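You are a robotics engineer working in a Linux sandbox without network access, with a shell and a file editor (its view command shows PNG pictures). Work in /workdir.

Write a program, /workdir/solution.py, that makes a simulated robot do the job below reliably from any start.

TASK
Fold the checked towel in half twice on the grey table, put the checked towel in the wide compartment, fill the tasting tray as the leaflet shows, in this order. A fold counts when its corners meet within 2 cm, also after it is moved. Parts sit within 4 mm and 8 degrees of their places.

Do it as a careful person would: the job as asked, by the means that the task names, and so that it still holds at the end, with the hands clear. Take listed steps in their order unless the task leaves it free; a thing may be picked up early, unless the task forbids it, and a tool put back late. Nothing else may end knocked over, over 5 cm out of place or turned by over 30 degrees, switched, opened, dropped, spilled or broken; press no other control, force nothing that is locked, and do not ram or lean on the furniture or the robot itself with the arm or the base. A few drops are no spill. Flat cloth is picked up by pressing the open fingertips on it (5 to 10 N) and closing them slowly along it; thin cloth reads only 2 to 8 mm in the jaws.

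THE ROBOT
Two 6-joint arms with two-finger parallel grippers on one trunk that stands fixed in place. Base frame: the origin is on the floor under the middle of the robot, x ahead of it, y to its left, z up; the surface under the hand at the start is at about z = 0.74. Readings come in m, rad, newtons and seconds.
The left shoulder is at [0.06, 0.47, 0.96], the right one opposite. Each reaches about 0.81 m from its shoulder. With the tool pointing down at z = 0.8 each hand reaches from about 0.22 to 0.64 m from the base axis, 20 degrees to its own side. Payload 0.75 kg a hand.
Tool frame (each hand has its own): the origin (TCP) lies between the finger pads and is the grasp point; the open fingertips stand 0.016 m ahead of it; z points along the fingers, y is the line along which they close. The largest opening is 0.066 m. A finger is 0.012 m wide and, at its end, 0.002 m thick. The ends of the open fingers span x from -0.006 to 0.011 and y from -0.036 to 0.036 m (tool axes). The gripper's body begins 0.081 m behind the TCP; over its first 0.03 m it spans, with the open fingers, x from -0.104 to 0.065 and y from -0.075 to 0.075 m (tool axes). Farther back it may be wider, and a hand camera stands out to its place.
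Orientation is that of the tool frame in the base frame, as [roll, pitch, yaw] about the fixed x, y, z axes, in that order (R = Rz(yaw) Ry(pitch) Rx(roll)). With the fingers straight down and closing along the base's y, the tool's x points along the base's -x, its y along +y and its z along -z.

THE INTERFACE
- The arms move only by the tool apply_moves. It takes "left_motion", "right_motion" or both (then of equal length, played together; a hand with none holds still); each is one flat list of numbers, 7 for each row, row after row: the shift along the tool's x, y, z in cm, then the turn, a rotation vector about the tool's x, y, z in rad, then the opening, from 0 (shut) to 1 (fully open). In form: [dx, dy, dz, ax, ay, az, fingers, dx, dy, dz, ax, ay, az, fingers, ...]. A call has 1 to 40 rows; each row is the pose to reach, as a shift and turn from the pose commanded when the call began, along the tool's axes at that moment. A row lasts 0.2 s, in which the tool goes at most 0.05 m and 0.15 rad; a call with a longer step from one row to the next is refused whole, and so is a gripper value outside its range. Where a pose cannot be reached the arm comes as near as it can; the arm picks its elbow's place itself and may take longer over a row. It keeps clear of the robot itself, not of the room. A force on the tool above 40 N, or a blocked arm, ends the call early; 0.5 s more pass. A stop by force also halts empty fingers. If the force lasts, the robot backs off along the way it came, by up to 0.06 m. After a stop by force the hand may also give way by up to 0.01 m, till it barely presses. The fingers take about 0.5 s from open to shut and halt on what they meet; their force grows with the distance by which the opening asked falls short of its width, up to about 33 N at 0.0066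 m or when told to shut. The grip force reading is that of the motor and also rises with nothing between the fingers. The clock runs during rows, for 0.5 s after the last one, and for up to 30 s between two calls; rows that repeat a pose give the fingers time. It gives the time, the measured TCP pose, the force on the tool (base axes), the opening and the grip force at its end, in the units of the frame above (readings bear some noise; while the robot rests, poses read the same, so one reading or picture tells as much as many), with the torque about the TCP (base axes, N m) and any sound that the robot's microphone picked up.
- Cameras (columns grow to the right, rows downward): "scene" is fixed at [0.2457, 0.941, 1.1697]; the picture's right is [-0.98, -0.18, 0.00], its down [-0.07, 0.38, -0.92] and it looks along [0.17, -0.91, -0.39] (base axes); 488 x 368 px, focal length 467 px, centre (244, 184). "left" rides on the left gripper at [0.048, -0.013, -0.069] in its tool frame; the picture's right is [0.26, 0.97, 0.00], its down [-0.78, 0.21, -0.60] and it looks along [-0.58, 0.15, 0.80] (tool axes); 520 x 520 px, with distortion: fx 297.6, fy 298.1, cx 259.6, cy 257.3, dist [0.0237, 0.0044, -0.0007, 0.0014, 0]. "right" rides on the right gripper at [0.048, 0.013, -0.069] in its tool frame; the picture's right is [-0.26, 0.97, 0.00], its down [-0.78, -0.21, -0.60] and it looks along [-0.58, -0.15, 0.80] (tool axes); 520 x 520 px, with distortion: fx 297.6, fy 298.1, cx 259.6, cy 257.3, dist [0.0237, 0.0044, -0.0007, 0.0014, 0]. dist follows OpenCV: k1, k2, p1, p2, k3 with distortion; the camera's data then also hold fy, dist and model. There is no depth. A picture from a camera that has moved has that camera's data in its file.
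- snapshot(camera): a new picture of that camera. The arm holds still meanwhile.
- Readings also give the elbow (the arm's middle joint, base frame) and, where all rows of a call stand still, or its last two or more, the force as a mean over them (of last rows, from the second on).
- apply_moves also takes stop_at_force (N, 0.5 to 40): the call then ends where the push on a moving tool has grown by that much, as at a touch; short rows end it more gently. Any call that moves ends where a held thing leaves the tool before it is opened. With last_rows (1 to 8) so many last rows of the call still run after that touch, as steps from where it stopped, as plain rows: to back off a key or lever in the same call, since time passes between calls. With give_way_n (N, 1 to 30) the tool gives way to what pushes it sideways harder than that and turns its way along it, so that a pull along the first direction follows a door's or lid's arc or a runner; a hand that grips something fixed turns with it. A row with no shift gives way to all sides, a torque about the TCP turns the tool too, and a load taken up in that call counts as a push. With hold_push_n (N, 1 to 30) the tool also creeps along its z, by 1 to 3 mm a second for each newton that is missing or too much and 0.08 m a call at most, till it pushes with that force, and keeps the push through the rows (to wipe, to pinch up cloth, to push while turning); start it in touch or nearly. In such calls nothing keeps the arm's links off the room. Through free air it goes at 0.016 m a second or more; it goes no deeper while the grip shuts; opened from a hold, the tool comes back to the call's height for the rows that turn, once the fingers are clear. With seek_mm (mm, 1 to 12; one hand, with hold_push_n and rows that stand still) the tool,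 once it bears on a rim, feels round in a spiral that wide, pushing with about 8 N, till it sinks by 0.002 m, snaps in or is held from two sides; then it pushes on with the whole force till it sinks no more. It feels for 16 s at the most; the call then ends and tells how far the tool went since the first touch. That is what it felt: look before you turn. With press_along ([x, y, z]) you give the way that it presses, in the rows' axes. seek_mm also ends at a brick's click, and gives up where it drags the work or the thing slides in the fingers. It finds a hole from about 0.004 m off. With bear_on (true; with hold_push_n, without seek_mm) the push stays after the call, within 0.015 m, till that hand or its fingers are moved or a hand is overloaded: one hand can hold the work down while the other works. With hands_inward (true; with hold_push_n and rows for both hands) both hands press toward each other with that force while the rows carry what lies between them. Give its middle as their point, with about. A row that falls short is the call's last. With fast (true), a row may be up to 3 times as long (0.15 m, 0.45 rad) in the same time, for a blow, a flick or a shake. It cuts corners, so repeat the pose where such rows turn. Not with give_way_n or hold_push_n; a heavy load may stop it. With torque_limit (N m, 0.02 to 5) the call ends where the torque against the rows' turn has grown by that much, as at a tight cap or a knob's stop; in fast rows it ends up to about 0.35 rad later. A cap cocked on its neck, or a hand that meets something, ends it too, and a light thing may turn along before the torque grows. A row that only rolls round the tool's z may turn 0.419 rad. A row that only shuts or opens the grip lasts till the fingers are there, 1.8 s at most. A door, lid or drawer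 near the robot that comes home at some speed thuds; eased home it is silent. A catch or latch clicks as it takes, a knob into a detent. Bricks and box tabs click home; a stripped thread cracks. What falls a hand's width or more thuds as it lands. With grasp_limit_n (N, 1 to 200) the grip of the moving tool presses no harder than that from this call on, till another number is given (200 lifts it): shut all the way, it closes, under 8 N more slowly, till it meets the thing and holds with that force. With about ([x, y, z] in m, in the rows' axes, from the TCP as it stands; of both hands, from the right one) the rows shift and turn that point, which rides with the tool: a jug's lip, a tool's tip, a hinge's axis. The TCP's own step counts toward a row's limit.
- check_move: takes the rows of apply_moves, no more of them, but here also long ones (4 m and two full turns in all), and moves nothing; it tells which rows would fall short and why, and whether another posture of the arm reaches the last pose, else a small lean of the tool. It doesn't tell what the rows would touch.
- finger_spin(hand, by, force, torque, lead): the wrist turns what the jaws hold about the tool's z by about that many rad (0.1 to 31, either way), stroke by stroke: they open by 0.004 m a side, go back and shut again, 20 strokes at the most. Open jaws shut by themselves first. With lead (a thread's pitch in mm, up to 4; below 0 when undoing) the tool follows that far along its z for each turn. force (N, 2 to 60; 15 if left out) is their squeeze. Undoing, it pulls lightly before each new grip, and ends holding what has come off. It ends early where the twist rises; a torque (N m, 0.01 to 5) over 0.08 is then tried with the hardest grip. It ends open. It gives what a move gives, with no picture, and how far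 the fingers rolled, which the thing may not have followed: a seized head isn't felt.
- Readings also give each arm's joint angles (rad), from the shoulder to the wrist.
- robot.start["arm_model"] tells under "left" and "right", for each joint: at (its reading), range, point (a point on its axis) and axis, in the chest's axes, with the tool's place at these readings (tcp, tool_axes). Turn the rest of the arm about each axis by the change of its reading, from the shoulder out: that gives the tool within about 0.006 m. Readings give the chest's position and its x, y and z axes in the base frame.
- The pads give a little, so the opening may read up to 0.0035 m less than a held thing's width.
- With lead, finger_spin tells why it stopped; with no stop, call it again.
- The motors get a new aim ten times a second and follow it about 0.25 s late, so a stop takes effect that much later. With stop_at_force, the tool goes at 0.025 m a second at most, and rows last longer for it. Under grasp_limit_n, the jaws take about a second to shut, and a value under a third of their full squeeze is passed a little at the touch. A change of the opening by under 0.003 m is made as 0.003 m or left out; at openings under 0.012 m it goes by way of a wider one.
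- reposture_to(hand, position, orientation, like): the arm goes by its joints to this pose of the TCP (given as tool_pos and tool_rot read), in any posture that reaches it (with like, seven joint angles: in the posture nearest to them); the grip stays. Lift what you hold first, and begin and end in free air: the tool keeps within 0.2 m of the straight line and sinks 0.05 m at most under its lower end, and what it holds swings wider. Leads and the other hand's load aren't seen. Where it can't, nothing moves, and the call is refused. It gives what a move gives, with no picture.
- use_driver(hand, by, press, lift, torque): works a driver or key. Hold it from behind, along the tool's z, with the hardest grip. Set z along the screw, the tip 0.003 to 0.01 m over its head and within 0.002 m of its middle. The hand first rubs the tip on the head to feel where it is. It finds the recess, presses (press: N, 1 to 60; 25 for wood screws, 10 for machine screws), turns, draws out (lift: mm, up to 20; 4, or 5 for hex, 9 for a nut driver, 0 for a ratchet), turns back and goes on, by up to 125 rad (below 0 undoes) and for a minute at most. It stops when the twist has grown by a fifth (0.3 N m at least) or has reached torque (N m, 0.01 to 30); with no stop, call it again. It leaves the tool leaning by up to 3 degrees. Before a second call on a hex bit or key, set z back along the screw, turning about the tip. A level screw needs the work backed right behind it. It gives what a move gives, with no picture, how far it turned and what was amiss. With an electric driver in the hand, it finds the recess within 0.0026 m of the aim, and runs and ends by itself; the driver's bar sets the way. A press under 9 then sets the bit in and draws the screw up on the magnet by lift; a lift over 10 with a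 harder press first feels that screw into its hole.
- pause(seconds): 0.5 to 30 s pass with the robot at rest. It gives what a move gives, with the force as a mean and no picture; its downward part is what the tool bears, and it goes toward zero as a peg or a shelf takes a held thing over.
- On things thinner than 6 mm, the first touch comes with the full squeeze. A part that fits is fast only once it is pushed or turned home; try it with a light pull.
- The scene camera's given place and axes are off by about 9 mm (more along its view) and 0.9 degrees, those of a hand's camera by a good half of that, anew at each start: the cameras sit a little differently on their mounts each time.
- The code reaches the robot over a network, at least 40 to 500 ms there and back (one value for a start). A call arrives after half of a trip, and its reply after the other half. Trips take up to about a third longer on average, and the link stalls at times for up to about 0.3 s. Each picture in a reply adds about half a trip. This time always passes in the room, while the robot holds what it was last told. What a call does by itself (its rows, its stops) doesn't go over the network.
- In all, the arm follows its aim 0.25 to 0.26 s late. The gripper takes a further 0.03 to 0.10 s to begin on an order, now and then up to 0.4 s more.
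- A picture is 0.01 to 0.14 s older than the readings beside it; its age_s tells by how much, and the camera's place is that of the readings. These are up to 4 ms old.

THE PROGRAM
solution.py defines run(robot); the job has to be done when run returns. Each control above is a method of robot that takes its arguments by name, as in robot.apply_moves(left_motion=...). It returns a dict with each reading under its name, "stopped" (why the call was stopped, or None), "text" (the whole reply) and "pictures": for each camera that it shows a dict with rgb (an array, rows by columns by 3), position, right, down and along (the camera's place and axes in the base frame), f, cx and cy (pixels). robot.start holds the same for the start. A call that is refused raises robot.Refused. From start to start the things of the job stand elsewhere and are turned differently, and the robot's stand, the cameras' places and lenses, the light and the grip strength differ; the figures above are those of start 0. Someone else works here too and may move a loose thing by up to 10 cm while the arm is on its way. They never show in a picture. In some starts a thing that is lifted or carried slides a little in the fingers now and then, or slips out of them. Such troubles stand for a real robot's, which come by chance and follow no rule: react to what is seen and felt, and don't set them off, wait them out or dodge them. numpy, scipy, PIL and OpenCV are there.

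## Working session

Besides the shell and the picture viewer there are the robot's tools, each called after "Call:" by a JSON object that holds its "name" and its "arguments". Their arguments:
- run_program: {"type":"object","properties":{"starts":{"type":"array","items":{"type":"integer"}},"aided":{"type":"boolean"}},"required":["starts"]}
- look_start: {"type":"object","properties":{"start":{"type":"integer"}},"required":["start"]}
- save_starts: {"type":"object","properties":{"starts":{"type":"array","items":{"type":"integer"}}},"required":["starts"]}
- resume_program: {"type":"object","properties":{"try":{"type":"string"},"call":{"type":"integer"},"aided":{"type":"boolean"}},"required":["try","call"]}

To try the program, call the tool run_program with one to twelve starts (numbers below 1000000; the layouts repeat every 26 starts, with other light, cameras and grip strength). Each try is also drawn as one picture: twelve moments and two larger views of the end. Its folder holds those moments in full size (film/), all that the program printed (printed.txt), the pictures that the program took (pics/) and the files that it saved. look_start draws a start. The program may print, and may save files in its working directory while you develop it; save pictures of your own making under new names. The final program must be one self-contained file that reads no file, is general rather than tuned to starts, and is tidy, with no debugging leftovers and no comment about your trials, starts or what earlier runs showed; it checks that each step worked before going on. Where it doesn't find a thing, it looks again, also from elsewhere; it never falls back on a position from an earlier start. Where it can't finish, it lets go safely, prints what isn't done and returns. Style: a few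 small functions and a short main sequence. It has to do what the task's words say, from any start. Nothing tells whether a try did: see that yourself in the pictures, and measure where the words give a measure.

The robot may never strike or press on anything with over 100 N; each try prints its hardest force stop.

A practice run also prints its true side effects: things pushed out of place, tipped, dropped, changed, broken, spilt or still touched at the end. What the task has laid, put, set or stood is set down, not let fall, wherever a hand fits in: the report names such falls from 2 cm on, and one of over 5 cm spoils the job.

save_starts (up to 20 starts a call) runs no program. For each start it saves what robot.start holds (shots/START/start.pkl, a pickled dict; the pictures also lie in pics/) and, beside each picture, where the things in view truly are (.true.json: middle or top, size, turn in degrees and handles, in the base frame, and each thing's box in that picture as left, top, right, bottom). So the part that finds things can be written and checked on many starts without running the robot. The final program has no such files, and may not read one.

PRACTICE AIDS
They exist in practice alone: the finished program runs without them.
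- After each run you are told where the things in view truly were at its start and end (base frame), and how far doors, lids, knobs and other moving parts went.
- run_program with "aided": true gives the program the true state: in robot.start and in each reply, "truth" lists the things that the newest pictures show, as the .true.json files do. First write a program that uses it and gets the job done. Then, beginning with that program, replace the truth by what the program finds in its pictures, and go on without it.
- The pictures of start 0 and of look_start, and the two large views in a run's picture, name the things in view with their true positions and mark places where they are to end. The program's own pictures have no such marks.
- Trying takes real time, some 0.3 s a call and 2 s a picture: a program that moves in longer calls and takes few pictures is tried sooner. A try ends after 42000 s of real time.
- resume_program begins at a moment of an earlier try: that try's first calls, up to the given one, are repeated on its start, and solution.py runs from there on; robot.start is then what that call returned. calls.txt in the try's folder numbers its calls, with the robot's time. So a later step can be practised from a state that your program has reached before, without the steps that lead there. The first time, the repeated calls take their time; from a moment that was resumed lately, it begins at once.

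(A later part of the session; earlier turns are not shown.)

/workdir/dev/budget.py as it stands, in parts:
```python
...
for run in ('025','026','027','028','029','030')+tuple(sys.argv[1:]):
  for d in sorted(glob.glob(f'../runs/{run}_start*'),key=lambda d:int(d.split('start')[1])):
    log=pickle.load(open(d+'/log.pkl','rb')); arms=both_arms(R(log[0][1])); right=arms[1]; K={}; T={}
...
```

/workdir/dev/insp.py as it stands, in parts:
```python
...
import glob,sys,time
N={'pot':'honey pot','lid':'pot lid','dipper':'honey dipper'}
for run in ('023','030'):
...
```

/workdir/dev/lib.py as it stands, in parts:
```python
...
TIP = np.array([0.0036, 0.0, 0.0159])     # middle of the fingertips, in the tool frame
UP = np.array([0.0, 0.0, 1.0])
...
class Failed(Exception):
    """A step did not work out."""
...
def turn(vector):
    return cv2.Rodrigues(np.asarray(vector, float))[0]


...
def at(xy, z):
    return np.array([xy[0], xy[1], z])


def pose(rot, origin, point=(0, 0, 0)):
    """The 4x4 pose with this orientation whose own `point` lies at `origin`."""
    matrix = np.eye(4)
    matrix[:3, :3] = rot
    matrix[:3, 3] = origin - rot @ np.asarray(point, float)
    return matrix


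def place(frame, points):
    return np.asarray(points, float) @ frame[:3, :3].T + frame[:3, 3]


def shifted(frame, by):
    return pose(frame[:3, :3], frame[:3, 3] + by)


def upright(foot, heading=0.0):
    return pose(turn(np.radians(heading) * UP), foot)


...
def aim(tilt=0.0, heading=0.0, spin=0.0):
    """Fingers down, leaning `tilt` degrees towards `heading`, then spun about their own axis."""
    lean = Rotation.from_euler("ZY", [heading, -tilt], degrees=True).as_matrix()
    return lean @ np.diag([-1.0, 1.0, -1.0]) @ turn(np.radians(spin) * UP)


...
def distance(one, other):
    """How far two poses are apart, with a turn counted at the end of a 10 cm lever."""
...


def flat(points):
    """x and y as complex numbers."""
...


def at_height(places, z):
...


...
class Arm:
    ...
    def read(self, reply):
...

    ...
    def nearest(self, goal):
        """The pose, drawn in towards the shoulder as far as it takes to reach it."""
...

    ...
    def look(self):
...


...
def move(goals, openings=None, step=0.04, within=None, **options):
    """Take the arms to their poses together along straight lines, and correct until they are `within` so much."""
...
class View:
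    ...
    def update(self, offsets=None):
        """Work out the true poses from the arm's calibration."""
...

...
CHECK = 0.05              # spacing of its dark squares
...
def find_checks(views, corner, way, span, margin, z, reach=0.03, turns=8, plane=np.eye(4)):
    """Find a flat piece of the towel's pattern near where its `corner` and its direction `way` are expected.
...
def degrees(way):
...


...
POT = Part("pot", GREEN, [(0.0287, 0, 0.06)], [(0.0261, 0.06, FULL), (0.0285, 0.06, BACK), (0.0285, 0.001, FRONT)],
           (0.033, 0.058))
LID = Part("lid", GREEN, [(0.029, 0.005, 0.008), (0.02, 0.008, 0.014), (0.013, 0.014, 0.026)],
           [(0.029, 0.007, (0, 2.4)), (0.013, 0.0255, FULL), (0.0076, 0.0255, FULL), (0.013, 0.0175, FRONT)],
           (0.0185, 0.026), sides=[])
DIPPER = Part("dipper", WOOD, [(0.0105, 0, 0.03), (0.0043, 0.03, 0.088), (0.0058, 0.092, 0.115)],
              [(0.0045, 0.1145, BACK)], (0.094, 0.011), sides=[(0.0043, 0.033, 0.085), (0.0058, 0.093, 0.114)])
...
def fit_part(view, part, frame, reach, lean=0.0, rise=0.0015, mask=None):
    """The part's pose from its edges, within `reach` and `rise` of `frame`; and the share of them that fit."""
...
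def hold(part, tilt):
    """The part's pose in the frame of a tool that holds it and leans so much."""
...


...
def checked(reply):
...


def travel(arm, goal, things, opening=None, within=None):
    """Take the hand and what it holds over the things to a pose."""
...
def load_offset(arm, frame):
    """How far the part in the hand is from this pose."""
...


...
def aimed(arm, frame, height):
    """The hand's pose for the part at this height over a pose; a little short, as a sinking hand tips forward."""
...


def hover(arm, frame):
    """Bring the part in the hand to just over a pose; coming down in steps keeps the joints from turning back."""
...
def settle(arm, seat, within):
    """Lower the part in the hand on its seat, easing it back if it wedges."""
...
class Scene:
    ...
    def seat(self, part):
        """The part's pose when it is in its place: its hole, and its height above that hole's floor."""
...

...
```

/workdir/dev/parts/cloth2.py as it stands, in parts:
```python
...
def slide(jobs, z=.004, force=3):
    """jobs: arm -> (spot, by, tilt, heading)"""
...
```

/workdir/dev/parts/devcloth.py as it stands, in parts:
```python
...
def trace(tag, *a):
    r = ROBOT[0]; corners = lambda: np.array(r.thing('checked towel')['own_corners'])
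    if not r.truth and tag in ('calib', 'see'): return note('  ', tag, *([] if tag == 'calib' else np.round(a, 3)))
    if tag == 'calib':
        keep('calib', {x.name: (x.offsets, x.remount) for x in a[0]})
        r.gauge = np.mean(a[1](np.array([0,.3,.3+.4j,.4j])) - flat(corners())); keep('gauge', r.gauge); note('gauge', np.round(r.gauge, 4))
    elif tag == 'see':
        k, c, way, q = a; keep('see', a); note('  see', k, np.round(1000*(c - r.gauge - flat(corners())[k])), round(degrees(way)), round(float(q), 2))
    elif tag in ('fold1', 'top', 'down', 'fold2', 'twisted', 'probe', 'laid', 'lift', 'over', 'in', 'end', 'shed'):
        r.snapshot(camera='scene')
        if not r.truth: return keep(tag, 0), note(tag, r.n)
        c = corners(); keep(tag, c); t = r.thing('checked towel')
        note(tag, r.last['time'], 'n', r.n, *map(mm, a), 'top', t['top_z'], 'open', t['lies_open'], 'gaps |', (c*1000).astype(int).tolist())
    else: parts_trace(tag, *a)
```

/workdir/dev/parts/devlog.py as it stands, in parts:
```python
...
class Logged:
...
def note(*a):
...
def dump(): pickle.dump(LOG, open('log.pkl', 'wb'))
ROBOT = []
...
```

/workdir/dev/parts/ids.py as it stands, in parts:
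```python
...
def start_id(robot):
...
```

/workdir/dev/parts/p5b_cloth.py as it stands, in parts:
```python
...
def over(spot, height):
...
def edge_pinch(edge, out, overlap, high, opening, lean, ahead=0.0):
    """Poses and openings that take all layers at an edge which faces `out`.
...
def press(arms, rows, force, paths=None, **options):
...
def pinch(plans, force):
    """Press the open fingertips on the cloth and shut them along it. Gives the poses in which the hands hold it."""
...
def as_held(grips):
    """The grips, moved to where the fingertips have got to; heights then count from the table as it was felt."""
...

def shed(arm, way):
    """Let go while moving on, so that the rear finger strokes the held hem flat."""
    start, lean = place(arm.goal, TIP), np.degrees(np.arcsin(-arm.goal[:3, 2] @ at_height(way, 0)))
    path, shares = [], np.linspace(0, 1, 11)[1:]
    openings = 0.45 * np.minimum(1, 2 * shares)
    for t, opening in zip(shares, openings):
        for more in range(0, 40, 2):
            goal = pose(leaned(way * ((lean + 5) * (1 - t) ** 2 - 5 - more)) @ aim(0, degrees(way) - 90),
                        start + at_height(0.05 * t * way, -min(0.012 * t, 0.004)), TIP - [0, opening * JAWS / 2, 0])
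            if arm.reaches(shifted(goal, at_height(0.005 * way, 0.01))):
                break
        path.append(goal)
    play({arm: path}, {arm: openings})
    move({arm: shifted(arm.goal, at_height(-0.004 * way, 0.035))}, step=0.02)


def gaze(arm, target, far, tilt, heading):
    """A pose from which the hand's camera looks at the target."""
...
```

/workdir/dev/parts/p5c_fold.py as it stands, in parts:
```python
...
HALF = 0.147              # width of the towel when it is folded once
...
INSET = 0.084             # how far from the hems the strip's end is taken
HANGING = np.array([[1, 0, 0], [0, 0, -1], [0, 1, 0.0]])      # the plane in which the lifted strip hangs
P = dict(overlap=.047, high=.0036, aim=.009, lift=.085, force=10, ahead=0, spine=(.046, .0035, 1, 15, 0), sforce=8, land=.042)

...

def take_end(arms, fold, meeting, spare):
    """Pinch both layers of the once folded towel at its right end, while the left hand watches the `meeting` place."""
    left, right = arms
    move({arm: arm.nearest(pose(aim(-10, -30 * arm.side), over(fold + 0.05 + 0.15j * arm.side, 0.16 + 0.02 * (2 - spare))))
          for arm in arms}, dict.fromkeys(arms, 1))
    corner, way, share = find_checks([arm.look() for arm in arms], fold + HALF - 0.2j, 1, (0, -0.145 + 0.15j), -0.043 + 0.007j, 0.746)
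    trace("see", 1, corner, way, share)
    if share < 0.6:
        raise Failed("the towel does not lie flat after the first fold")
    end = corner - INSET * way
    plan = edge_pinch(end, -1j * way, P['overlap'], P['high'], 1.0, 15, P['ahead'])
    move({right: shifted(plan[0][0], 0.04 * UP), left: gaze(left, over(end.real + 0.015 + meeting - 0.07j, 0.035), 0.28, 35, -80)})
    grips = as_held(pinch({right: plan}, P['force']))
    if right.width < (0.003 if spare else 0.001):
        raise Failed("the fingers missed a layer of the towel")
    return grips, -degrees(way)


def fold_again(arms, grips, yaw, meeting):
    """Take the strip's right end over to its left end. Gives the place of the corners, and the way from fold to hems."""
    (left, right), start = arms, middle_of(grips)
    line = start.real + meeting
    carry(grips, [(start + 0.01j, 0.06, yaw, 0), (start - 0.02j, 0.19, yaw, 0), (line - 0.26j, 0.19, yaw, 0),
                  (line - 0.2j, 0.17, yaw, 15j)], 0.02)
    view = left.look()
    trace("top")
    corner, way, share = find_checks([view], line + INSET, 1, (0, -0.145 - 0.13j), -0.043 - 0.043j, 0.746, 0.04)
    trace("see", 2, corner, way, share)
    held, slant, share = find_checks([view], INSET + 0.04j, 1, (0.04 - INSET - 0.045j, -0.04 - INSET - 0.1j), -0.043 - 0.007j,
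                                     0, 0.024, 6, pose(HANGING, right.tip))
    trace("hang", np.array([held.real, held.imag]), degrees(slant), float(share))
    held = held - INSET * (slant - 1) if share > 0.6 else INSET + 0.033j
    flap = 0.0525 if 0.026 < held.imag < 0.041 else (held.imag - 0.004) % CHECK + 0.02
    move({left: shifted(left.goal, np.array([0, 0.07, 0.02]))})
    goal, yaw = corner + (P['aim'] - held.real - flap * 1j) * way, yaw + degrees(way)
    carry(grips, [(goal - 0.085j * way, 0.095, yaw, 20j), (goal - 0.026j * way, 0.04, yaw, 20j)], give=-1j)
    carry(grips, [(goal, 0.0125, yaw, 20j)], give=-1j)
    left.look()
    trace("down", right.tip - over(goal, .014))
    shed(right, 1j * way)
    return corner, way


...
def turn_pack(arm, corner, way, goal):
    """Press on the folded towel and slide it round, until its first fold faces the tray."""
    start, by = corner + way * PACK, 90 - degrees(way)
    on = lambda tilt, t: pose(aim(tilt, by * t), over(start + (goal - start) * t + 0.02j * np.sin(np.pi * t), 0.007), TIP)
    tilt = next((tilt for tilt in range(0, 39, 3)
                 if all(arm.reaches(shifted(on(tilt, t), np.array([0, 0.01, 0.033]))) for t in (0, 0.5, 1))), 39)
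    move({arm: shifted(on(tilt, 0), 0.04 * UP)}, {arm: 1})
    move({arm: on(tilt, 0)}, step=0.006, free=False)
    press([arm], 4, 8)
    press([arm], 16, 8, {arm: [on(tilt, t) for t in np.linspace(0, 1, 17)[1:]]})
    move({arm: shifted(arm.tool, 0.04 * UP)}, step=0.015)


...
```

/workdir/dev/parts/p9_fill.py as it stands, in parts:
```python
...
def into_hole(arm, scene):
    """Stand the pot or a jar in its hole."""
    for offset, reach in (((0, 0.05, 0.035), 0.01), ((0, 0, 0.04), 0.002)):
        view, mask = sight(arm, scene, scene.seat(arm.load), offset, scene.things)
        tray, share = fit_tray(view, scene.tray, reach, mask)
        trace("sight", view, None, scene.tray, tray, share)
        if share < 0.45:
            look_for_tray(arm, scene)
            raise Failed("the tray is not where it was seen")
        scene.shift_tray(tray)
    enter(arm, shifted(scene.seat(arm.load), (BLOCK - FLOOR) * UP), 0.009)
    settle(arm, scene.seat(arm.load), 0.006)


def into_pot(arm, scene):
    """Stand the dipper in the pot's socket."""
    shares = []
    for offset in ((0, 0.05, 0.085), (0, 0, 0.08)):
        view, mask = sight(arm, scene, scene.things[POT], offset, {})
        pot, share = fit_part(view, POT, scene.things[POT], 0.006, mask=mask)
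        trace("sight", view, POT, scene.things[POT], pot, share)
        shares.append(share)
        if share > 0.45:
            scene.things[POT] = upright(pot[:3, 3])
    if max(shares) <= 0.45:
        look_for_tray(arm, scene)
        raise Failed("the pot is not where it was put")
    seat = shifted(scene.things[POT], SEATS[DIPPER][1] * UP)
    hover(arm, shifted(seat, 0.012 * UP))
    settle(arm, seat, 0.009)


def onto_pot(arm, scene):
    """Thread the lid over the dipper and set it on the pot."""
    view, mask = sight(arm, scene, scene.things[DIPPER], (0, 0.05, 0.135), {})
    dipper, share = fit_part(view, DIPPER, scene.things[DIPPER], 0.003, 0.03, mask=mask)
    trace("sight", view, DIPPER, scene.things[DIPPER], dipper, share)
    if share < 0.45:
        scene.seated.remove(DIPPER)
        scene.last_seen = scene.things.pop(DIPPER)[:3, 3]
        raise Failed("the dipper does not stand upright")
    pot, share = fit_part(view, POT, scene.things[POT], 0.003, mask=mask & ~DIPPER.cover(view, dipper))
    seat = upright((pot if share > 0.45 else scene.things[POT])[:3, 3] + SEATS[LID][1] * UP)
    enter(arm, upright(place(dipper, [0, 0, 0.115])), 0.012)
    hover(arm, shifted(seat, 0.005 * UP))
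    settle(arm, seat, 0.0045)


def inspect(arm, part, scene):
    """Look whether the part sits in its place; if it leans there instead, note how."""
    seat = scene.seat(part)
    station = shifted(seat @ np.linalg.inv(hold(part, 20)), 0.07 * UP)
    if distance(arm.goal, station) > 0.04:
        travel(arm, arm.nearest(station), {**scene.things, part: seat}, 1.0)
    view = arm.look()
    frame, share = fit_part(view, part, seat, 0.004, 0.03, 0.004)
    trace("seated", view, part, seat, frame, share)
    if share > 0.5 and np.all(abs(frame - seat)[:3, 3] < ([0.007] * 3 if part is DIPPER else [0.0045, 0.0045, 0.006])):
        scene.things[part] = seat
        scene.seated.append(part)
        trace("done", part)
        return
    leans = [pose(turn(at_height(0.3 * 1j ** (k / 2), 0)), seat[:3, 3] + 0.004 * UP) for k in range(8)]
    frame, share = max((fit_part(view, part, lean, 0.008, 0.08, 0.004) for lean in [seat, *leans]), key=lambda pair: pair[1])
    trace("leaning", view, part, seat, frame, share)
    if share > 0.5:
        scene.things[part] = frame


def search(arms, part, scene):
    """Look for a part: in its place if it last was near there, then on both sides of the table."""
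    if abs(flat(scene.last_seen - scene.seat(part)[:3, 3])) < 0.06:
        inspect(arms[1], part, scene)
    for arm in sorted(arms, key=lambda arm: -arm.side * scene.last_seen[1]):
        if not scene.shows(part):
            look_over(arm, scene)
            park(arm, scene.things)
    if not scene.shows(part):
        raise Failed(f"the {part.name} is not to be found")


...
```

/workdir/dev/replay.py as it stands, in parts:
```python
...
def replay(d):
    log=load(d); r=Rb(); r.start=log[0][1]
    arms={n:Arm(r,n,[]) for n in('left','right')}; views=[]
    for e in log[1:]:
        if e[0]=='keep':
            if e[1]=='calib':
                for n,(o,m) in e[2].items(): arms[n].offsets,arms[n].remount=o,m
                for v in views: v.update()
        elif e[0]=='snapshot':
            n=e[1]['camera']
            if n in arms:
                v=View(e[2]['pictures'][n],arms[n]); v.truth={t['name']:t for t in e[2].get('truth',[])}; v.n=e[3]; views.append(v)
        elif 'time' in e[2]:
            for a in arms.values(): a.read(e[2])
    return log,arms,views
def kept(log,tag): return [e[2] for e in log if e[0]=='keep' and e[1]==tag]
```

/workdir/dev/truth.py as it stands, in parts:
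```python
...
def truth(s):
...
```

```bash
cd /workdir/dev; cat parts/p5_checks.py parts/p3_towel.py parts/p4_survey.py; cat parts/exp28.py; cat dry25.py | head -40; cat build.sh
```

```text
CELL = 0.002


def stripe_plan(views, grid):
    """How much darker and bluer than its surroundings each point of the grid looks, and whether it is seen."""
    total, weight = np.zeros((2, *grid.shape[:2]), np.float32)
    for view in views:
        logs = view.plan(grid, view.logs)
        seen = view.plan(grid, view.clear().astype(np.float32)) > 0.99
        if seen.sum() < 100:
            continue
        black = ndimage.binary_dilation(logs.max(2) < np.percentile(logs.max(2)[seen], 70) - 0.85, iterations=2)
        wooden = logs[..., 0] - logs[..., 2] > np.percentile((logs[..., 0] - logs[..., 2])[seen], 40) + 0.35
        used = (seen & ~black & ~ndimage.binary_dilation(wooden, iterations=2)).astype(np.float32)
        blur = lambda image, by: cv2.GaussianBlur(image * used, (0, 0), by) / (cv2.GaussianBlur(used, (0, 0), by) + 1e-4)
        tone = logs[..., 2] - 1.5 * logs[..., 0]
        total += used * np.clip((blur(tone, 1) - blur(tone, 9)) / 0.15, -1.5, 3)
        weight += seen & ~black
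    return total / np.maximum(weight, 1), np.minimum(weight, 1)


def plain(stripes, seen):
    """Where the plan shows no pattern."""
    return seen * (cv2.blur(abs(stripes), (13, 13)) < 0.4 * cv2.blur(seen, (13, 13)))


def find_checks(views, corner, way, span, margin, z, reach=0.03, turns=8, plane=np.eye(4)):
    """Find a flat piece of the towel's pattern near where its `corner` and its direction `way` are expected.

    The piece covers the places corner + way * (a + 1j * b) between the two complex numbers of `span`; a dark square
    lies at a + 1j * b = `margin`. Gives corner, way, and the share of the piece that is seen and fits.
    """
    middle = (span[0] + span[1]) / 2
    half, more = int(abs(span[1] - middle) / CELL) + 2, int(reach / CELL)
    steps = CELL * np.arange(-half - more, half + more + 1)
    offsets = steps[:, None] + 1j * steps[None]
    places = corner + way * middle + offsets
    stripes, seen = stripe_plan(views, place(plane, at_height(places, z)))
    stripe = lambda t: np.clip((0.007 - abs((t + CHECK / 2) % CHECK - CHECK / 2)) / 0.005 + 0.5, 0, 1)
    best = (-np.inf,)
    for turned in way * np.exp(1j * np.radians(np.arange(-turns, turns + 0.1, 1.0))):
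        own = offsets[more:-more, more:-more] / turned
        within = (abs(own.real) < abs((span[1] - middle).real)) & (abs(own.imag) < abs((span[1] - middle).imag))
        one, other = stripe((own + middle - margin).real), stripe((own + middle - margin).imag)
        model = (within * (one + other + one * other - 0.64)).astype(np.float32)
        score = (cv2.matchTemplate(stripes, model, cv2.TM_CCORR)
                 - cv2.matchTemplate(0.3 * seen + plain(stripes, seen), model ** 2, cv2.TM_CCORR))
        i, j = np.unravel_index(score.argmax(), score.shape)
        found = places[i + half, j + half] - turned * middle, turned, score[i, j] / (0.7 * (model ** 2).sum())
        best = max(best, (score[i, j], found), key=lambda pair: pair[0])
    return best[1]


# ---------------------------------------------------------------- the towel

TOWEL = 0.30 + 0.40j      # its length away from the robot and across; places on it are complex numbers as well


def stripes_at(views, sheet, spots, across):
    """How much darker the towel is on these spots of its stripes than `across` from them."""
    contrasts = []
    for view in views:
        clear = view.clear()
        trios = [view.project(np.c_[p.real, p.imag, np.full(len(p), CLOTH)])
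                 for p in (sheet(spots + way * across) for way in (0, -1, 1))]
        seen = np.all([inside(clear, pixels) for pixels in trios], 0)
        on, one, other = (view.logs[tuple(np.round(pixels[seen]).astype(int).T[::-1])][:, 0] for pixels in trios)
        contrasts += list(np.minimum(one, other) - on)
    return np.median(contrasts) if contrasts else 0.0


def smooth_map(sources, targets, reach=0.07):
    """A smooth function through the plane that takes the sources to the targets."""
    def mapping(spots):
        out = []
        for spot in np.ravel(spots):
            gaps = sources - spot
            weights = 1 / (1 + (abs(gaps) / reach) ** 3)
            basis = np.c_[np.ones(len(gaps)), gaps.real, gaps.imag] * weights[:, None]
            out.append(np.linalg.lstsq(basis, targets * weights, rcond=None)[0][0])
        return np.reshape(out, np.shape(spots))
    return mapping


def map_towel(views, keys, places, counts):
    """A function from places on the flat towel (0 is its near right corner) to places on the table."""
    size = np.round(TOWEL / CHECK)
    within = lambda first: ((keys - first).real >= 0) & ((keys - first).real < size.real) & \
                           ((keys - first).imag >= 0) & ((keys - first).imag < size.imag)
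    first = max((a + 1j * b for a in set(keys.real) for b in set(keys.imag)), key=lambda f: counts[within(f)].sum())
    good = within(first)
    if len(set(keys[good].real)) < size.real or len(set(keys[good].imag)) < size.imag:
        raise Failed("only a part of the towel is to be seen")
    spots = (keys[good] - first) * CHECK
    sheet, margin = smooth_map(spots, places[good]), 0
    for along, across, length, count in ((1, 1j, TOWEL.real, size.imag), (1j, 1, TOWEL.imag, size.real)):
        row = across * CHECK * np.arange(1, count - 1)
        before, after = (stripes_at(views, sheet, row + along * beyond, across * CHECK / 2)
                         for beyond in (-CHECK / 2, length - CHECK / 2))
        margin += along * (0.007 if after > before else CHECK - 0.007)
    return smooth_map(spots + margin, places[good])


def survey_towel(arms):
    """Look at the towel from several sides with both hands, calibrate the arms on it, and map it."""
    def look_from(tilt, heading, ahead, aside, z):
        spot = lambda arm: at([centre.real + ahead, centre.imag + arm.side * aside], z)
        move({arm: arm.nearest(pose(aim(tilt, -arm.side * heading), spot(arm))) for arm in arms})
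        return [arm.look() for arm in arms]

    centre = 0.45 + 0j
    views = look_from(-15, 0, -0.12, 0.14, 1.0)
    spots = np.concatenate([flat(view.ground(dark_squares(view), CLOTH)) for view in views])
    if len(spots) > 10:
        centre = np.clip(np.median(spots.real), 0.36, 0.54) + 1j * np.clip(np.median(spots.imag), -0.05, 0.05)
    for station in ((-10, -25, -0.10, 0.12, 0.91), (25, 30, -0.08, 0.13, 0.90), (-10, 95, 0.03, 0.22, 0.94),
                    (20, 75, -0.04, 0.36, 0.95), (-20, 30, -0.06, 0.15, 0.93)):
        views += look_from(*station)
    for arm in arms:
        calibrate_mount([view for view in views if view.arm is arm])
    squares = calibrate_joints(arms, sight_squares(views))
    for arm in arms:
        arm.goal = arm.tool
    for view in views:
        view.update()
    for arm in arms:
        balance_white(arm, views)
    return map_towel(views, *squares), views
H = dict(overlap=.045, spine=(.042, .0035, .95, 15, 0))
VARS = {s: H for s in (12, 25, 21, 2, 8, 6)}
def run(robot):
    sid = start_id(robot); robot = Logged(robot); ROBOT[:] = [robot]
    P.update(VARS.get(sid, {})); note(sid, P["overlap"])
    try:
        put_away_towel(both_arms(robot))
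    except Exception as e:
        import traceback; note(traceback.format_exc()[-300:])
    finally:
        dump()
import os,sys; sys.path.insert(0,'/workdir'); os.makedirs('/tmp/dry',exist_ok=True)
from fake import *; from truth import *
os.chdir('/tmp/dry'); import solution as S
S.Arm.lead=lambda s,j: np.zeros(6); P0=dict(S.P)
for s in (map(int,sys.argv[1:]) if sys.argv[1:] else S.VARS):
    S.P.update(P0)
    st=start(s); T=truth(s); T.setdefault('tasting tray',dict(name='tasting tray',centre=[.41,-.355,.755])); st['truth']=list(T.values()); c=S.flat(np.array(T['checked towel']['own_corners']))
    S.survey_towel=lambda arms: ((lambda p: c[0]+p*(c[1]-c[0])/abs(c[1]-c[0])), [])
    tr=T['tasting tray']['centre']
    S.find_tray=lambda views: S.upright(np.array([tr[0],tr[1],.74]))
    S.find_checks=lambda views,corner,way,*a: (corner,complex(way),1.0) if abs(np.angle(way)-1.2)>1e-6 else (corner+(way-1j)*S.PACK,1j,1.0); S.note=lambda *a: print(*a) if 'Trace' in str(a) or 'Failed' in str(a) or 'Error' in str(a) else None
    S.dump=lambda: None
    r=fake_robot(S,st); S.run(r); print(s,round(r.t),np.round(tr,3))
#!/bin/bash
# usage: build.sh exp.py  -> dev build ; parts p*.py in order
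cd /workdir/dev/parts; cat $(ls p[0-9]*.py | LC_ALL=C sort) devlog.py ids.py "$@" > /workdir/solution.py; python3 -m py_compile /workdir/solution.py
cat $(ls p[0-9]*.py | LC_ALL=C sort) > /workdir/dev/lib.py
```

```bash
cd /workdir/dev; cat > full1.py <<'E'
from replay import *
import glob,sys
for run in ('029','030'):
  for d in sorted(glob.glob(f'../runs/{run}_start*'),key=lambda s:int(s.split('start')[1])):
    log,arms,views=replay(d.split('/')[-1]); g=kept(log,'gauge')[0]; c=flat(kept(log,'fold1')[0])+g; o=[]
    n0=[i for i,e in enumerate(log) if e[0]=='keep' and e[1]=='fold1'][0]; n=[e[3] for e in log[n0:] if e[0]=='snapshot'][:2]
    sets=[[v for v in views if v.n in n]]
    if run=='030' and d.endswith(('start3','start9')): sets.append([v for v in views if v.n in(41,42)])
    for vs in sets:
      for off in (0.04j,-0.045j+0.02):
        k,w,s=find_checks(vs,c[1]+off,1,(0,-0.145+0.4j),-0.043+0.007j,0.746,0.08)
        k2,w2,s2=find_checks(vs,k,w,(0,-0.145+0.15j),-0.043+0.007j,0.746,0.014,5)
        o.append('%s %.2f %s %.2f'%(np.round(1e3*(k-c[1])),s,np.round(1e3*(k2-c[1])),s2))
    print(run,d.split('start')[1],' | '.join(o))
E
python3 full1.py
```

```text
029 1 3j 1.03 (-2+0j) 1.46 | 4j 1.03 (-2-1j) 1.45
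029 2 2j 1.02 (-3+2j) 1.43 | 3j 1.02 (-3+1j) 1.42
029 6 (4+1j) 0.99 (2+0j) 1.41 | (2+2j) 1.00 (2-1j) 1.40
029 7 (2+2j) 1.05 (2+4j) 1.42 | (2+3j) 1.05 (2+3j) 1.42
029 8 (2+4j) 1.04 (-1+2j) 1.38 | (2+3j) 1.03 (-1+3j) 1.37
029 12 (2+2j) 0.99 (-3-0j) 1.37 | (2+3j) 0.99 (-3+1j) 1.36
029 16 (2+2j) 1.09 (-1-0j) 1.42 | (2+3j) 1.09 (-1+1j) 1.43
029 17 (6+2j) 1.03 (1+2j) 1.49 | (6+3j) 1.04 (1+1j) 1.51
029 21 (2+2j) 1.02 (-1-0j) 1.40 | (2+3j) 1.01 (-1+1j) 1.42
029 23 (2+3j) 1.10 (-0+0j) 1.45 | (2+2j) 1.09 (-0-1j) 1.45
029 24 (2+2j) 1.00 (-1+2j) 1.36 | (2+3j) 1.01 (-1+1j) 1.37
029 25 (6+4j) 1.02 (3+2j) 1.46 | (6+3j) 1.00 (3+3j) 1.45
030 3 (-2+3j) 1.04 (-2+0j) 1.45 | (-2+2j) 1.04 (-2-1j) 1.43 | (-2+3j) 0.89 (-3+6j) 1.21 | (-2+4j) 0.88 (-3+7j) 1.22
030 4 (-2+4j) 1.03 (-5+2j) 1.44 | (-2+3j) 1.02 (-5+1j) 1.45
030 9 (2+3j) 1.05 (1+2j) 1.45 | (2+2j) 1.05 (1+1j) 1.44 | (11+1j) 0.65 (2-2j) 0.47 | (11+0j) 0.65 (2-1j) 0.47
030 10 (4+2j) 1.02 (-1+2j) 1.37 | (4+3j) 1.03 (-1+1j) 1.38
030 11 (2+2j) 1.04 (-1-0j) 1.45 | (2+3j) 1.03 (-1+1j) 1.45
030 13 (2+3j) 1.06 (-0+0j) 1.49 | (2+4j) 1.06 (-0+1j) 1.49
030 14 (2+3j) 1.06 (1+2j) 1.44 | (2+2j) 1.07 (1+1j) 1.43
030 15 2j 0.99 (-1-0j) 1.40 | 1j 0.99 (2+3j) 1.37
030 18 (4+2j) 1.00 (-1-0j) 1.42 | (4+3j) 1.00 (-1+1j) 1.43
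030 19 3j 1.08 (-1+2j) 1.38 | 2j 1.08 (-1+1j) 1.37
030 20 (4+2j) 0.90 (3-0j) 1.24 | (4+3j) 0.89 (3+1j) 1.26
030 22 (2+1j) 1.06 (1+2j) 1.46 | (2+2j) 1.06 (-0-1j) 1.46
```

```bash
cd /workdir/dev; cat > insp2.py <<'E'
from replay import *
log,arms,views=replay('030_start10'); V={v.n:v for v in views}; F=kept(log,'fit')
seq=[f for f in F if f['part']=='dipper' and f['tag'] in('seated','sight')]
for a,b in zip(seq,seq[1:]):
    if a['tag']=='seated' and b['tag']=='sight':
        vs=[V[a['n']],V[b['n']]]; seat=a['before']; t=vs[0].truth['honey dipper']; R=[]
        for way in np.exp(2j*np.pi*np.arange(16)/16):
            l=pose(turn(at_height(.58j*way,0)),seat[:3,3]+at_height(-.01*way,.009))
            fs=[fit_part(v,DIPPER,l,.004,.05,.003) for v in vs]; R.append((fs[0][1]+fs[1][1],degrees(way),fs[0][1],fs[1][1],np.round(1e3*place(fs[0][0],[0,0,.0575]))))
        R.sort(key=lambda r:-r[0]); print(a['n'],'truth',t['centre'],t['tilt'],round(degrees(flat(np.array(t['centre'])-[.516,-.256,0]))),'up %.2f %.2f'%(a['share'],b['share']),[('%.0f %.2f %.2f'%r[1:4],r[4].tolist()) for r in R[:3]])
E
python3 insp2.py
```

```text
164 truth [0.515, -0.255, 0.811] 0 135 up 0.93 0.63 [('-135 0.54 0.61', [512.0, -271.0, 811.0]), ('-158 0.50 0.59', [508.0, -261.0, 812.0]), ('-113 0.49 0.45', [518.0, -275.0, 812.0])]
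225 truth [0.537, -0.255, 0.81] 33 3 up 0.58 0.29 [('135 0.61 0.74', [512.0, -240.0, 812.0]), ('0 0.78 0.44', [547.0, -252.0, 811.0]), ('158 0.45 0.58', [508.0, -248.0, 812.0])]
269 truth [0.515, -0.257, 0.811] 1 -135 up 0.93 0.69 [('-135 0.68 0.50', [512.0, -271.0, 811.0]), ('-113 0.56 0.40', [520.0, -270.0, 813.0]), ('0 0.33 0.58', [544.0, -255.0, 811.0])]
310 truth [0.501, -0.241, 0.81] 33 135 up 0.51 0.33 [('135 1.00 0.82', [512.0, -242.0, 811.0]), ('-135 0.51 0.59', [509.0, -269.0, 810.0]), ('-113 0.58 0.49', [516.0, -271.0, 812.0])]
328 truth [0.501, -0.241, 0.81] 33 135 up 0.64 0.44 [('135 0.91 0.90', [512.0, -243.0, 810.0]), ('158 0.61 0.55', [509.0, -251.0, 812.0]), ('-135 0.44 0.56', [508.0, -268.0, 809.0])]
346 truth [0.501, -0.241, 0.81] 33 135 up 0.64 0.45 [('135 0.91 0.91', [512.0, -243.0, 810.0]), ('-158 0.72 0.45', [507.0, -263.0, 812.0]), ('180 0.60 0.53', [507.0, -252.0, 813.0])]
```

```bash
cd /workdir/dev; python3 - <<'E'
import re
def sub(path,a,b):
    s=open(path).read(); assert s.count(a)==1,(path,a,s.count(a)); open(path,'w').write(s.replace(a,b))
f='parts/p9_fill.py'
sub(f,'''        if share > 0.45:
            scene.things[POT] = upright(pot[:3, 3])
    if max(shares)''','''        if share > 0.57:
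            scene.things[POT] = upright(pot[:3, 3])
    if max(shares)''')
sub(f,'''    if share < 0.45:
        scene.seated.remove(DIPPER)''','''    if share < 0.5:
        scene.seated.remove(DIPPER)''')
sub(f,'''    hover(arm, shifted(seat, 0.005 * UP))
    settle(arm, seat, 0.0045)
''','''    seat = shifted(seat, np.array(P['lidbias']))
    for _ in range(6):
        hover(arm, shifted(seat, 0.005 * UP))
        checked(move({arm: aimed(arm, seat, -0.002)}, step=0.006, free=False))
        trace("down", load_offset(arm, seat), arm.force)
        if load_offset(arm, seat)[2] < 0.0042:
            return
        seat = shifted(seat, -0.4 * at(load_offset(arm, seat), 0))
    raise Failed("the lid does not go home")
''')
s=open(f).read(); a=s.index('def inspect'); b=s.index('def search')
s=s[:a]+'''def leaning_poses(part, seat):
    """The ways in which a part may lean in its place: the dipper on the pot's rim, the others caught on an edge."""
    tilt, back, rise, count = (0.58, 0.01, 0.009, 16) if part is DIPPER else (0.3, 0, 0.004, 8)
    return [pose(turn(at_height(tilt * 1j * way, 0)), seat[:3, 3] + at_height(-back * way, rise))
            for way in np.exp(2j * np.pi * np.arange(count) / count)]


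def inspect(arm, part, scene):
    """Look whether the part sits in its place; if it leans there instead, note how."""
    seat, views = scene.seat(part), []
    for aside in (0, 0.06) if part is DIPPER else (0,):
        station = shifted(seat @ np.linalg.inv(hold(part, 20)), np.array([0, aside, 0.07]))
        if distance(arm.goal, station) > 0.04:
            travel(arm, arm.nearest(station), {**scene.things, part: seat}, 1.0)
        views.append(arm.look())
    fits = [fit_part(view, part, seat, 0.004, 0.03, 0.004) for view in views]
    for view, fit in zip(views, fits): trace("seated", view, part, seat, *fit)
    within = [0.007] * 3 if part is DIPPER else [0.0045, 0.0045, 0.006]
    if all(share > (0.4 if part is LID else 0.5) and np.all(abs(frame - seat)[:3, 3] < within) for frame, share in fits):
        scene.things[part] = seat
        scene.seated.append(part)
        trace("done", part)
        return
    fits = max(([fit_part(view, part, lean, 0.006, 0.06, 0.004) for view in views]
                for lean in [seat, *leaning_poses(part, seat)]), key=lambda fits: sum(share for _, share in fits))
    trace("leaning", views[0], part, seat, *fits[0])
    if fits[0][1] > 0.5:
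        scene.things[part] = fits[0][0]


'''+s[b:]
open(f,'w').write(s)

f='parts/p5b_cloth.py'
sub(f,'''def shed(arm, way):''','''def slide(arm, path):
    """Press the open fingertips on the cloth and slide it along over the table."""
    move({arm: shifted(path[0], 0.04 * UP)}, {arm: 1})
    move({arm: path[0]}, step=0.006, free=False)
    press([arm], 4, 8)
    press([arm], len(path) - 1, 8, {arm: path[1:]})
    move({arm: shifted(arm.tool, 0.04 * UP)}, step=0.015)


def shed(arm, way):''')
f='parts/p5c_fold.py'
sub(f,'''    move({arm: shifted(on(tilt, 0), 0.04 * UP)}, {arm: 1})
    move({arm: on(tilt, 0)}, step=0.006, free=False)
    press([arm], 4, 8)
    press([arm], 16, 8, {arm: [on(tilt, t) for t in np.linspace(0, 1, 17)[1:]]})
    move({arm: shifted(arm.tool, 0.04 * UP)}, step=0.015)
''','''    slide(arm, [on(tilt, t) for t in np.linspace(0, 1, 17)])
''')
sub(f,"aim=.009, lift=.085, force=10, ahead=0, spine=(.046, .0035, 1, 15, 0), sforce=8, land=.042)","aim=.011, lift=.085, force=10, ahead=0, spine=(.047, .0035, 1, 15, 0), sforce=10, land=.042, lidbias=(0, 0, 0), inject=0, comb=0)")
sub(f,"flap = 0.0525 if 0.026 < held.imag < 0.041 else (held.imag - 0.004) % CHECK + 0.02","flap = 0.058 if 0.026 < held.imag < 0.041 else (held.imag - 0.004) % CHECK + 0.025")
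s=open(f).read(); a=s.index('def take_end'); b=s.index('def fold_again')
s=s[:a]+'''def pull_flat(arm, fold):
    """Draw the once folded towel to the left, which lets the creases run out of its right end."""
    slide(arm, [pose(aim(0, -90), over(fold + HALF / 2 + 1j * y, 0.004), TIP) for y in np.linspace(0.1, 0.155, 9)])


def find_end(arms, fold, height):
    """The top corner at the right end of the once folded towel, and the way from its fold to its hems."""
    move({arm: arm.nearest(pose(aim(-10, -30 * arm.side), over(fold + 0.05 + 0.15j * arm.side, height)))
          for arm in arms}, dict.fromkeys(arms, 1))
    views = [arm.look() for arm in arms]
    corner, way, whole = find_checks(views, fold + HALF - 0.2j, 1, (0, -0.145 + 0.4j), -0.043 + 0.007j, 0.746, 0.08)
    corner, way, share = find_checks(views, corner, way, (0, -0.145 + 0.15j), -0.043 + 0.007j, 0.746, 0.014, 5)
    trace("see", 1, corner, way, share)
    if whole < 0.5:
        raise Failed("the towel does not lie flat after the first fold")
    return corner, way


def take_end(arms, fold, meeting, spare):
    """Pinch both layers of the once folded towel at its right end, while the left hand watches the `meeting` place."""
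    left, right = arms
    if spare < 2:
        trace("probe")
        pull_flat(left, fold)
        trace("laid")
        if P['comb']: comb(arms, fold + 0.055j * (2 - spare))
    corner, way = find_end(arms, fold + 0.04j * (2 - spare), 0.16)
    end = corner - INSET * way
    bad = spare == 2 and P['inject'] == 2
    plan = edge_pinch(end, -1j * way, .038 if bad else P['overlap'], .005 if bad else P['high'], 1.0, 15, P['ahead'])
    move({right: shifted(plan[0][0], 0.04 * UP), left: gaze(left, over(end.real + 0.015 + meeting - 0.07j, 0.035), 0.28, 35, -80)})
    grips = as_held(pinch({right: plan}, 5 if bad else P['force']))
    if right.width < (0.0035 if spare else 0.001) or spare == 2 and P['inject']:
        raise Failed("the fingers missed a layer of the towel")
    return grips, -degrees(way)


'''+s[b:]
open(f,'w').write(s)
sub('parts/devcloth.py',"'shed'):","'shed', 'combed') and not (tag in ('down', 'over', 'in') and len(a) == 2):")
E
cat > parts/exp31.py <<'E'
def comb(arms, fold):
    left, right = arms
    pin = pose(aim(0, -90), over(fold.real + HALF / 2 + 0.13j, 0.004), TIP)
    path = [pose(aim(0, 90), over(fold + HALF / 2 + 1j * y, 0.006), TIP) for y in (-0.11, -0.21)]
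    move({left: shifted(pin, 0.04 * UP), right: shifted(path[0], 0.04 * UP)}, {right: 0.8})
    move({left: pin}, step=0.006, free=False)
    press([left], 4, 8)
    move({right: path[0]}, step=0.008)
    move({right: path[1]}, step=0.008)
    move({arm: shifted(arm.tool, 0.04 * UP) for arm in arms}, step=0.015)
    trace("combed")
plain_inspect = inspect
def inspect(arm, part, scene):
    if part is DIPPER and P.get('knock') is not None:
        way = np.exp(1j * np.radians(P.pop('knock'))); top = scene.seat(part)[:3, 3] + 0.1 * UP
        on = lambda t, z: pose(aim(20, 0), top + at_height(t * way, z), TIP)
        move({arm: on(-0.025, 0.05)}, {arm: 0}); move({arm: on(-0.025, 0)}, step=0.01); move({arm: on(0.03, 0)}, step=0.008); move({arm: on(0.03, 0.06)}, {arm: 0})
        move({arm: on(0, 0.07)}, {arm: 0.5}); trace('FAIL', 'knocked')
    plain_inspect(arm, part, scene)
VARS = {3: dict(inject=2, comb=0, knock=0), 9: dict(inject=2, comb=1, knock=180), 10: dict(inject=2, comb=0, lidbias=(.003, 0, 0)), 20: dict(inject=2, comb=1, lidbias=(0, .003, 0)),
        14: dict(inject=2, comb=0, knock=90), 19: dict(inject=2, comb=1, lidbias=(-.003, 0, 0)), 5: dict(inject=2, comb=0, lidbias=(0, -.003, 0)), 18: dict(inject=2, comb=1, knock=-90),
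        6: dict(inject=1, comb=0), 16: dict(inject=1, comb=1), 0: dict(inject=1, comb=0), 12: dict(inject=1, comb=1)}
final_run = run
def run(robot):
    sid = start_id(robot); robot = Logged(robot); ROBOT[:] = [robot]
    P.update(VARS.get(sid, {})); note(sid, VARS.get(sid))
    try:
        final_run(robot)
    except Exception as e:
        import traceback; note(traceback.format_exc()[-600:])
    finally:
        dump()
E
./build.sh devcloth.py exp31.py; sed -i 's/    S.dump=lambda: None/    S.dump=lambda: None; S.fill_tray=lambda *a: None/' dry25.py; python3 dry25.py; head -30 dry21.py; cat fake.py
```

```text
3 162 [ 0.46  -0.355  0.755]
Stopped, as the right arm cannot reach a pose. Not in the tray: towel, pot, dipper, lid, pale jar, amber jar, dark jar.
9 102 [ 0.46  -0.355  0.755]
10 162 [ 0.41  -0.355  0.755]
20 191 [ 0.41  -0.355  0.755]
14 162 [ 0.46  -0.355  0.755]
19 190 [ 0.41  -0.355  0.755]
5 161 [ 0.46  -0.405  0.755]
18 191 [ 0.41  -0.355  0.755]
6 162 [ 0.51  -0.355  0.755]
16 191 [ 0.41  -0.355  0.755]
0 162 [ 0.41  -0.355  0.755]
12 191 [ 0.41  -0.355  0.755]
import os,sys,time; sys.path.insert(0,'/workdir'); os.makedirs('/tmp/dry',exist_ok=True)
from fake import *; from truth import *
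os.chdir('/tmp/dry'); import solution as S
S.SAG=S.SAG*0; S.SLACK=S.SLACK*0
og=S.plan_grasp; osw=S.Arm.swing
for s in (map(int,sys.argv[1:]) if sys.argv[1:] else range(26)):
    st=start(s); T=truth(s); T.setdefault('tasting tray',dict(name='tasting tray',centre=[.41,-.355,.755])); st['truth']=list(T.values())
    S.survey_towel=lambda arms: (None,[]); S.find_tray=lambda v: S.upright(S.at(T['tasting tray']['centre'],.74))
    S.locate=lambda views,parts,*a: {p:S.upright(S.at(T[S.NAMES[p.name]]['centre'],.74)) for p in parts}
    S.fit_part=lambda v,p,f,*a,**k: (f,1.); S.fit_tray=lambda v,t,*a,**k: (t,1.); S.free_pixels=lambda *a: None
    o=[]
    def pg(arm,part,foot,things,tilts):
        t,h=og(arm,part,foot,things,tilts); tool=S.upright(foot,h)@np.linalg.inv(S.hold(part,t)); b,f=S.hand_points(S.opening_for(part)*.066)
        g=min(S.room(S.place(tool,np.vstack([b,f])),things),S.place(tool,b)[:,2].min()-.74); S.W=part.grip[1]
        if arm.side>0 or t not in(10,20): o.append('%s %d/%d%s'%(part.name[:3],t,h-S.bearing(arm,foot),'(%d)'%(1000*g) if g<.018 else ''))
        return t,h
    S.plan_grasp=pg
    def sw(self,*g,**k):
        p=osw(self,*g,**k)
        if len(g)==3:
            F=np.array([self.forward(j)[0] for j in p]); j=np.array(p); stat.append((abs(j[:,3]).max(), 0 if not self.load else np.arccos(min(1,(F@self.grip)[:,2,2].min())), 0 if not self.load else (F@self.grip)[:,2,3].max()-.74))
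        return p
    S.Arm.swing=sw; stat=[]
    S.note=lambda *a: print('   ',*a) if 'Trace' in str(a) or 'FAIL'==a[0] else None
    r=fake_robot(S,st); t=time.time(); S.run(r); print(s,round(r.t),round(time.time()-t),*o,np.round(np.max(stat,0)*[57.3,57.3,1000]))
"""Dry run of solution.py against a kinematic fake (no pictures): catches typos and reach problems."""
import sys, numpy as np, pickle, importlib.util, os, copy
from scipy.spatial.transform import Rotation
def fake_robot(S, start):
    class Fake:
        class Refused(Exception): pass
        def __init__(s):
            s.start=start; s.arms={n:S.Arm(s,n,[]) for n in('left','right')}; s.state={k:v for k,v in start.items()}; s.t=0
        def apply_moves(s, **kw):
            for n,a in s.arms.items():
                rows=kw.get(n+'_motion')
                if rows is None: continue
                rows=np.array(rows).reshape(-1,7); assert len(rows)<=40
                base=a.forward(a.joints)[0]; prev=np.eye(4)
                for r in rows:
                    f=S.pose(S.turn(r[3:6]),r[:3]/100)
                    assert S.norm(f[:3,3]-prev[:3,3])<.05 and S.norm(S.angle_of(prev[:3,:3].T@f[:3,:3]))<.15, 'step'
                    prev=f; a.joints=a.solve(base@f,a.joints)
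                T=a.forward(a.joints)[0]; j=np.zeros(7); j[S.JOINTS]=a.joints
                s.state.update({n+'_tool_pos':T[:3,3],n+'_tool_rot':Rotation.from_matrix(T[:3,:3]).as_euler('xyz'),n+'_joint angles':j,n+'_grip_width':max(getattr(S,'W',.003),rows[-1,6]*.066)})
            s.t+=len(rows if rows is not None else np.array(kw['left_motion']).reshape(-1,7))*.2+.7
            return dict(s.state,stopped=None,time=s.t,text='')
        def snapshot(s,camera): return dict(pictures=start['pictures'])
    return Fake()
```

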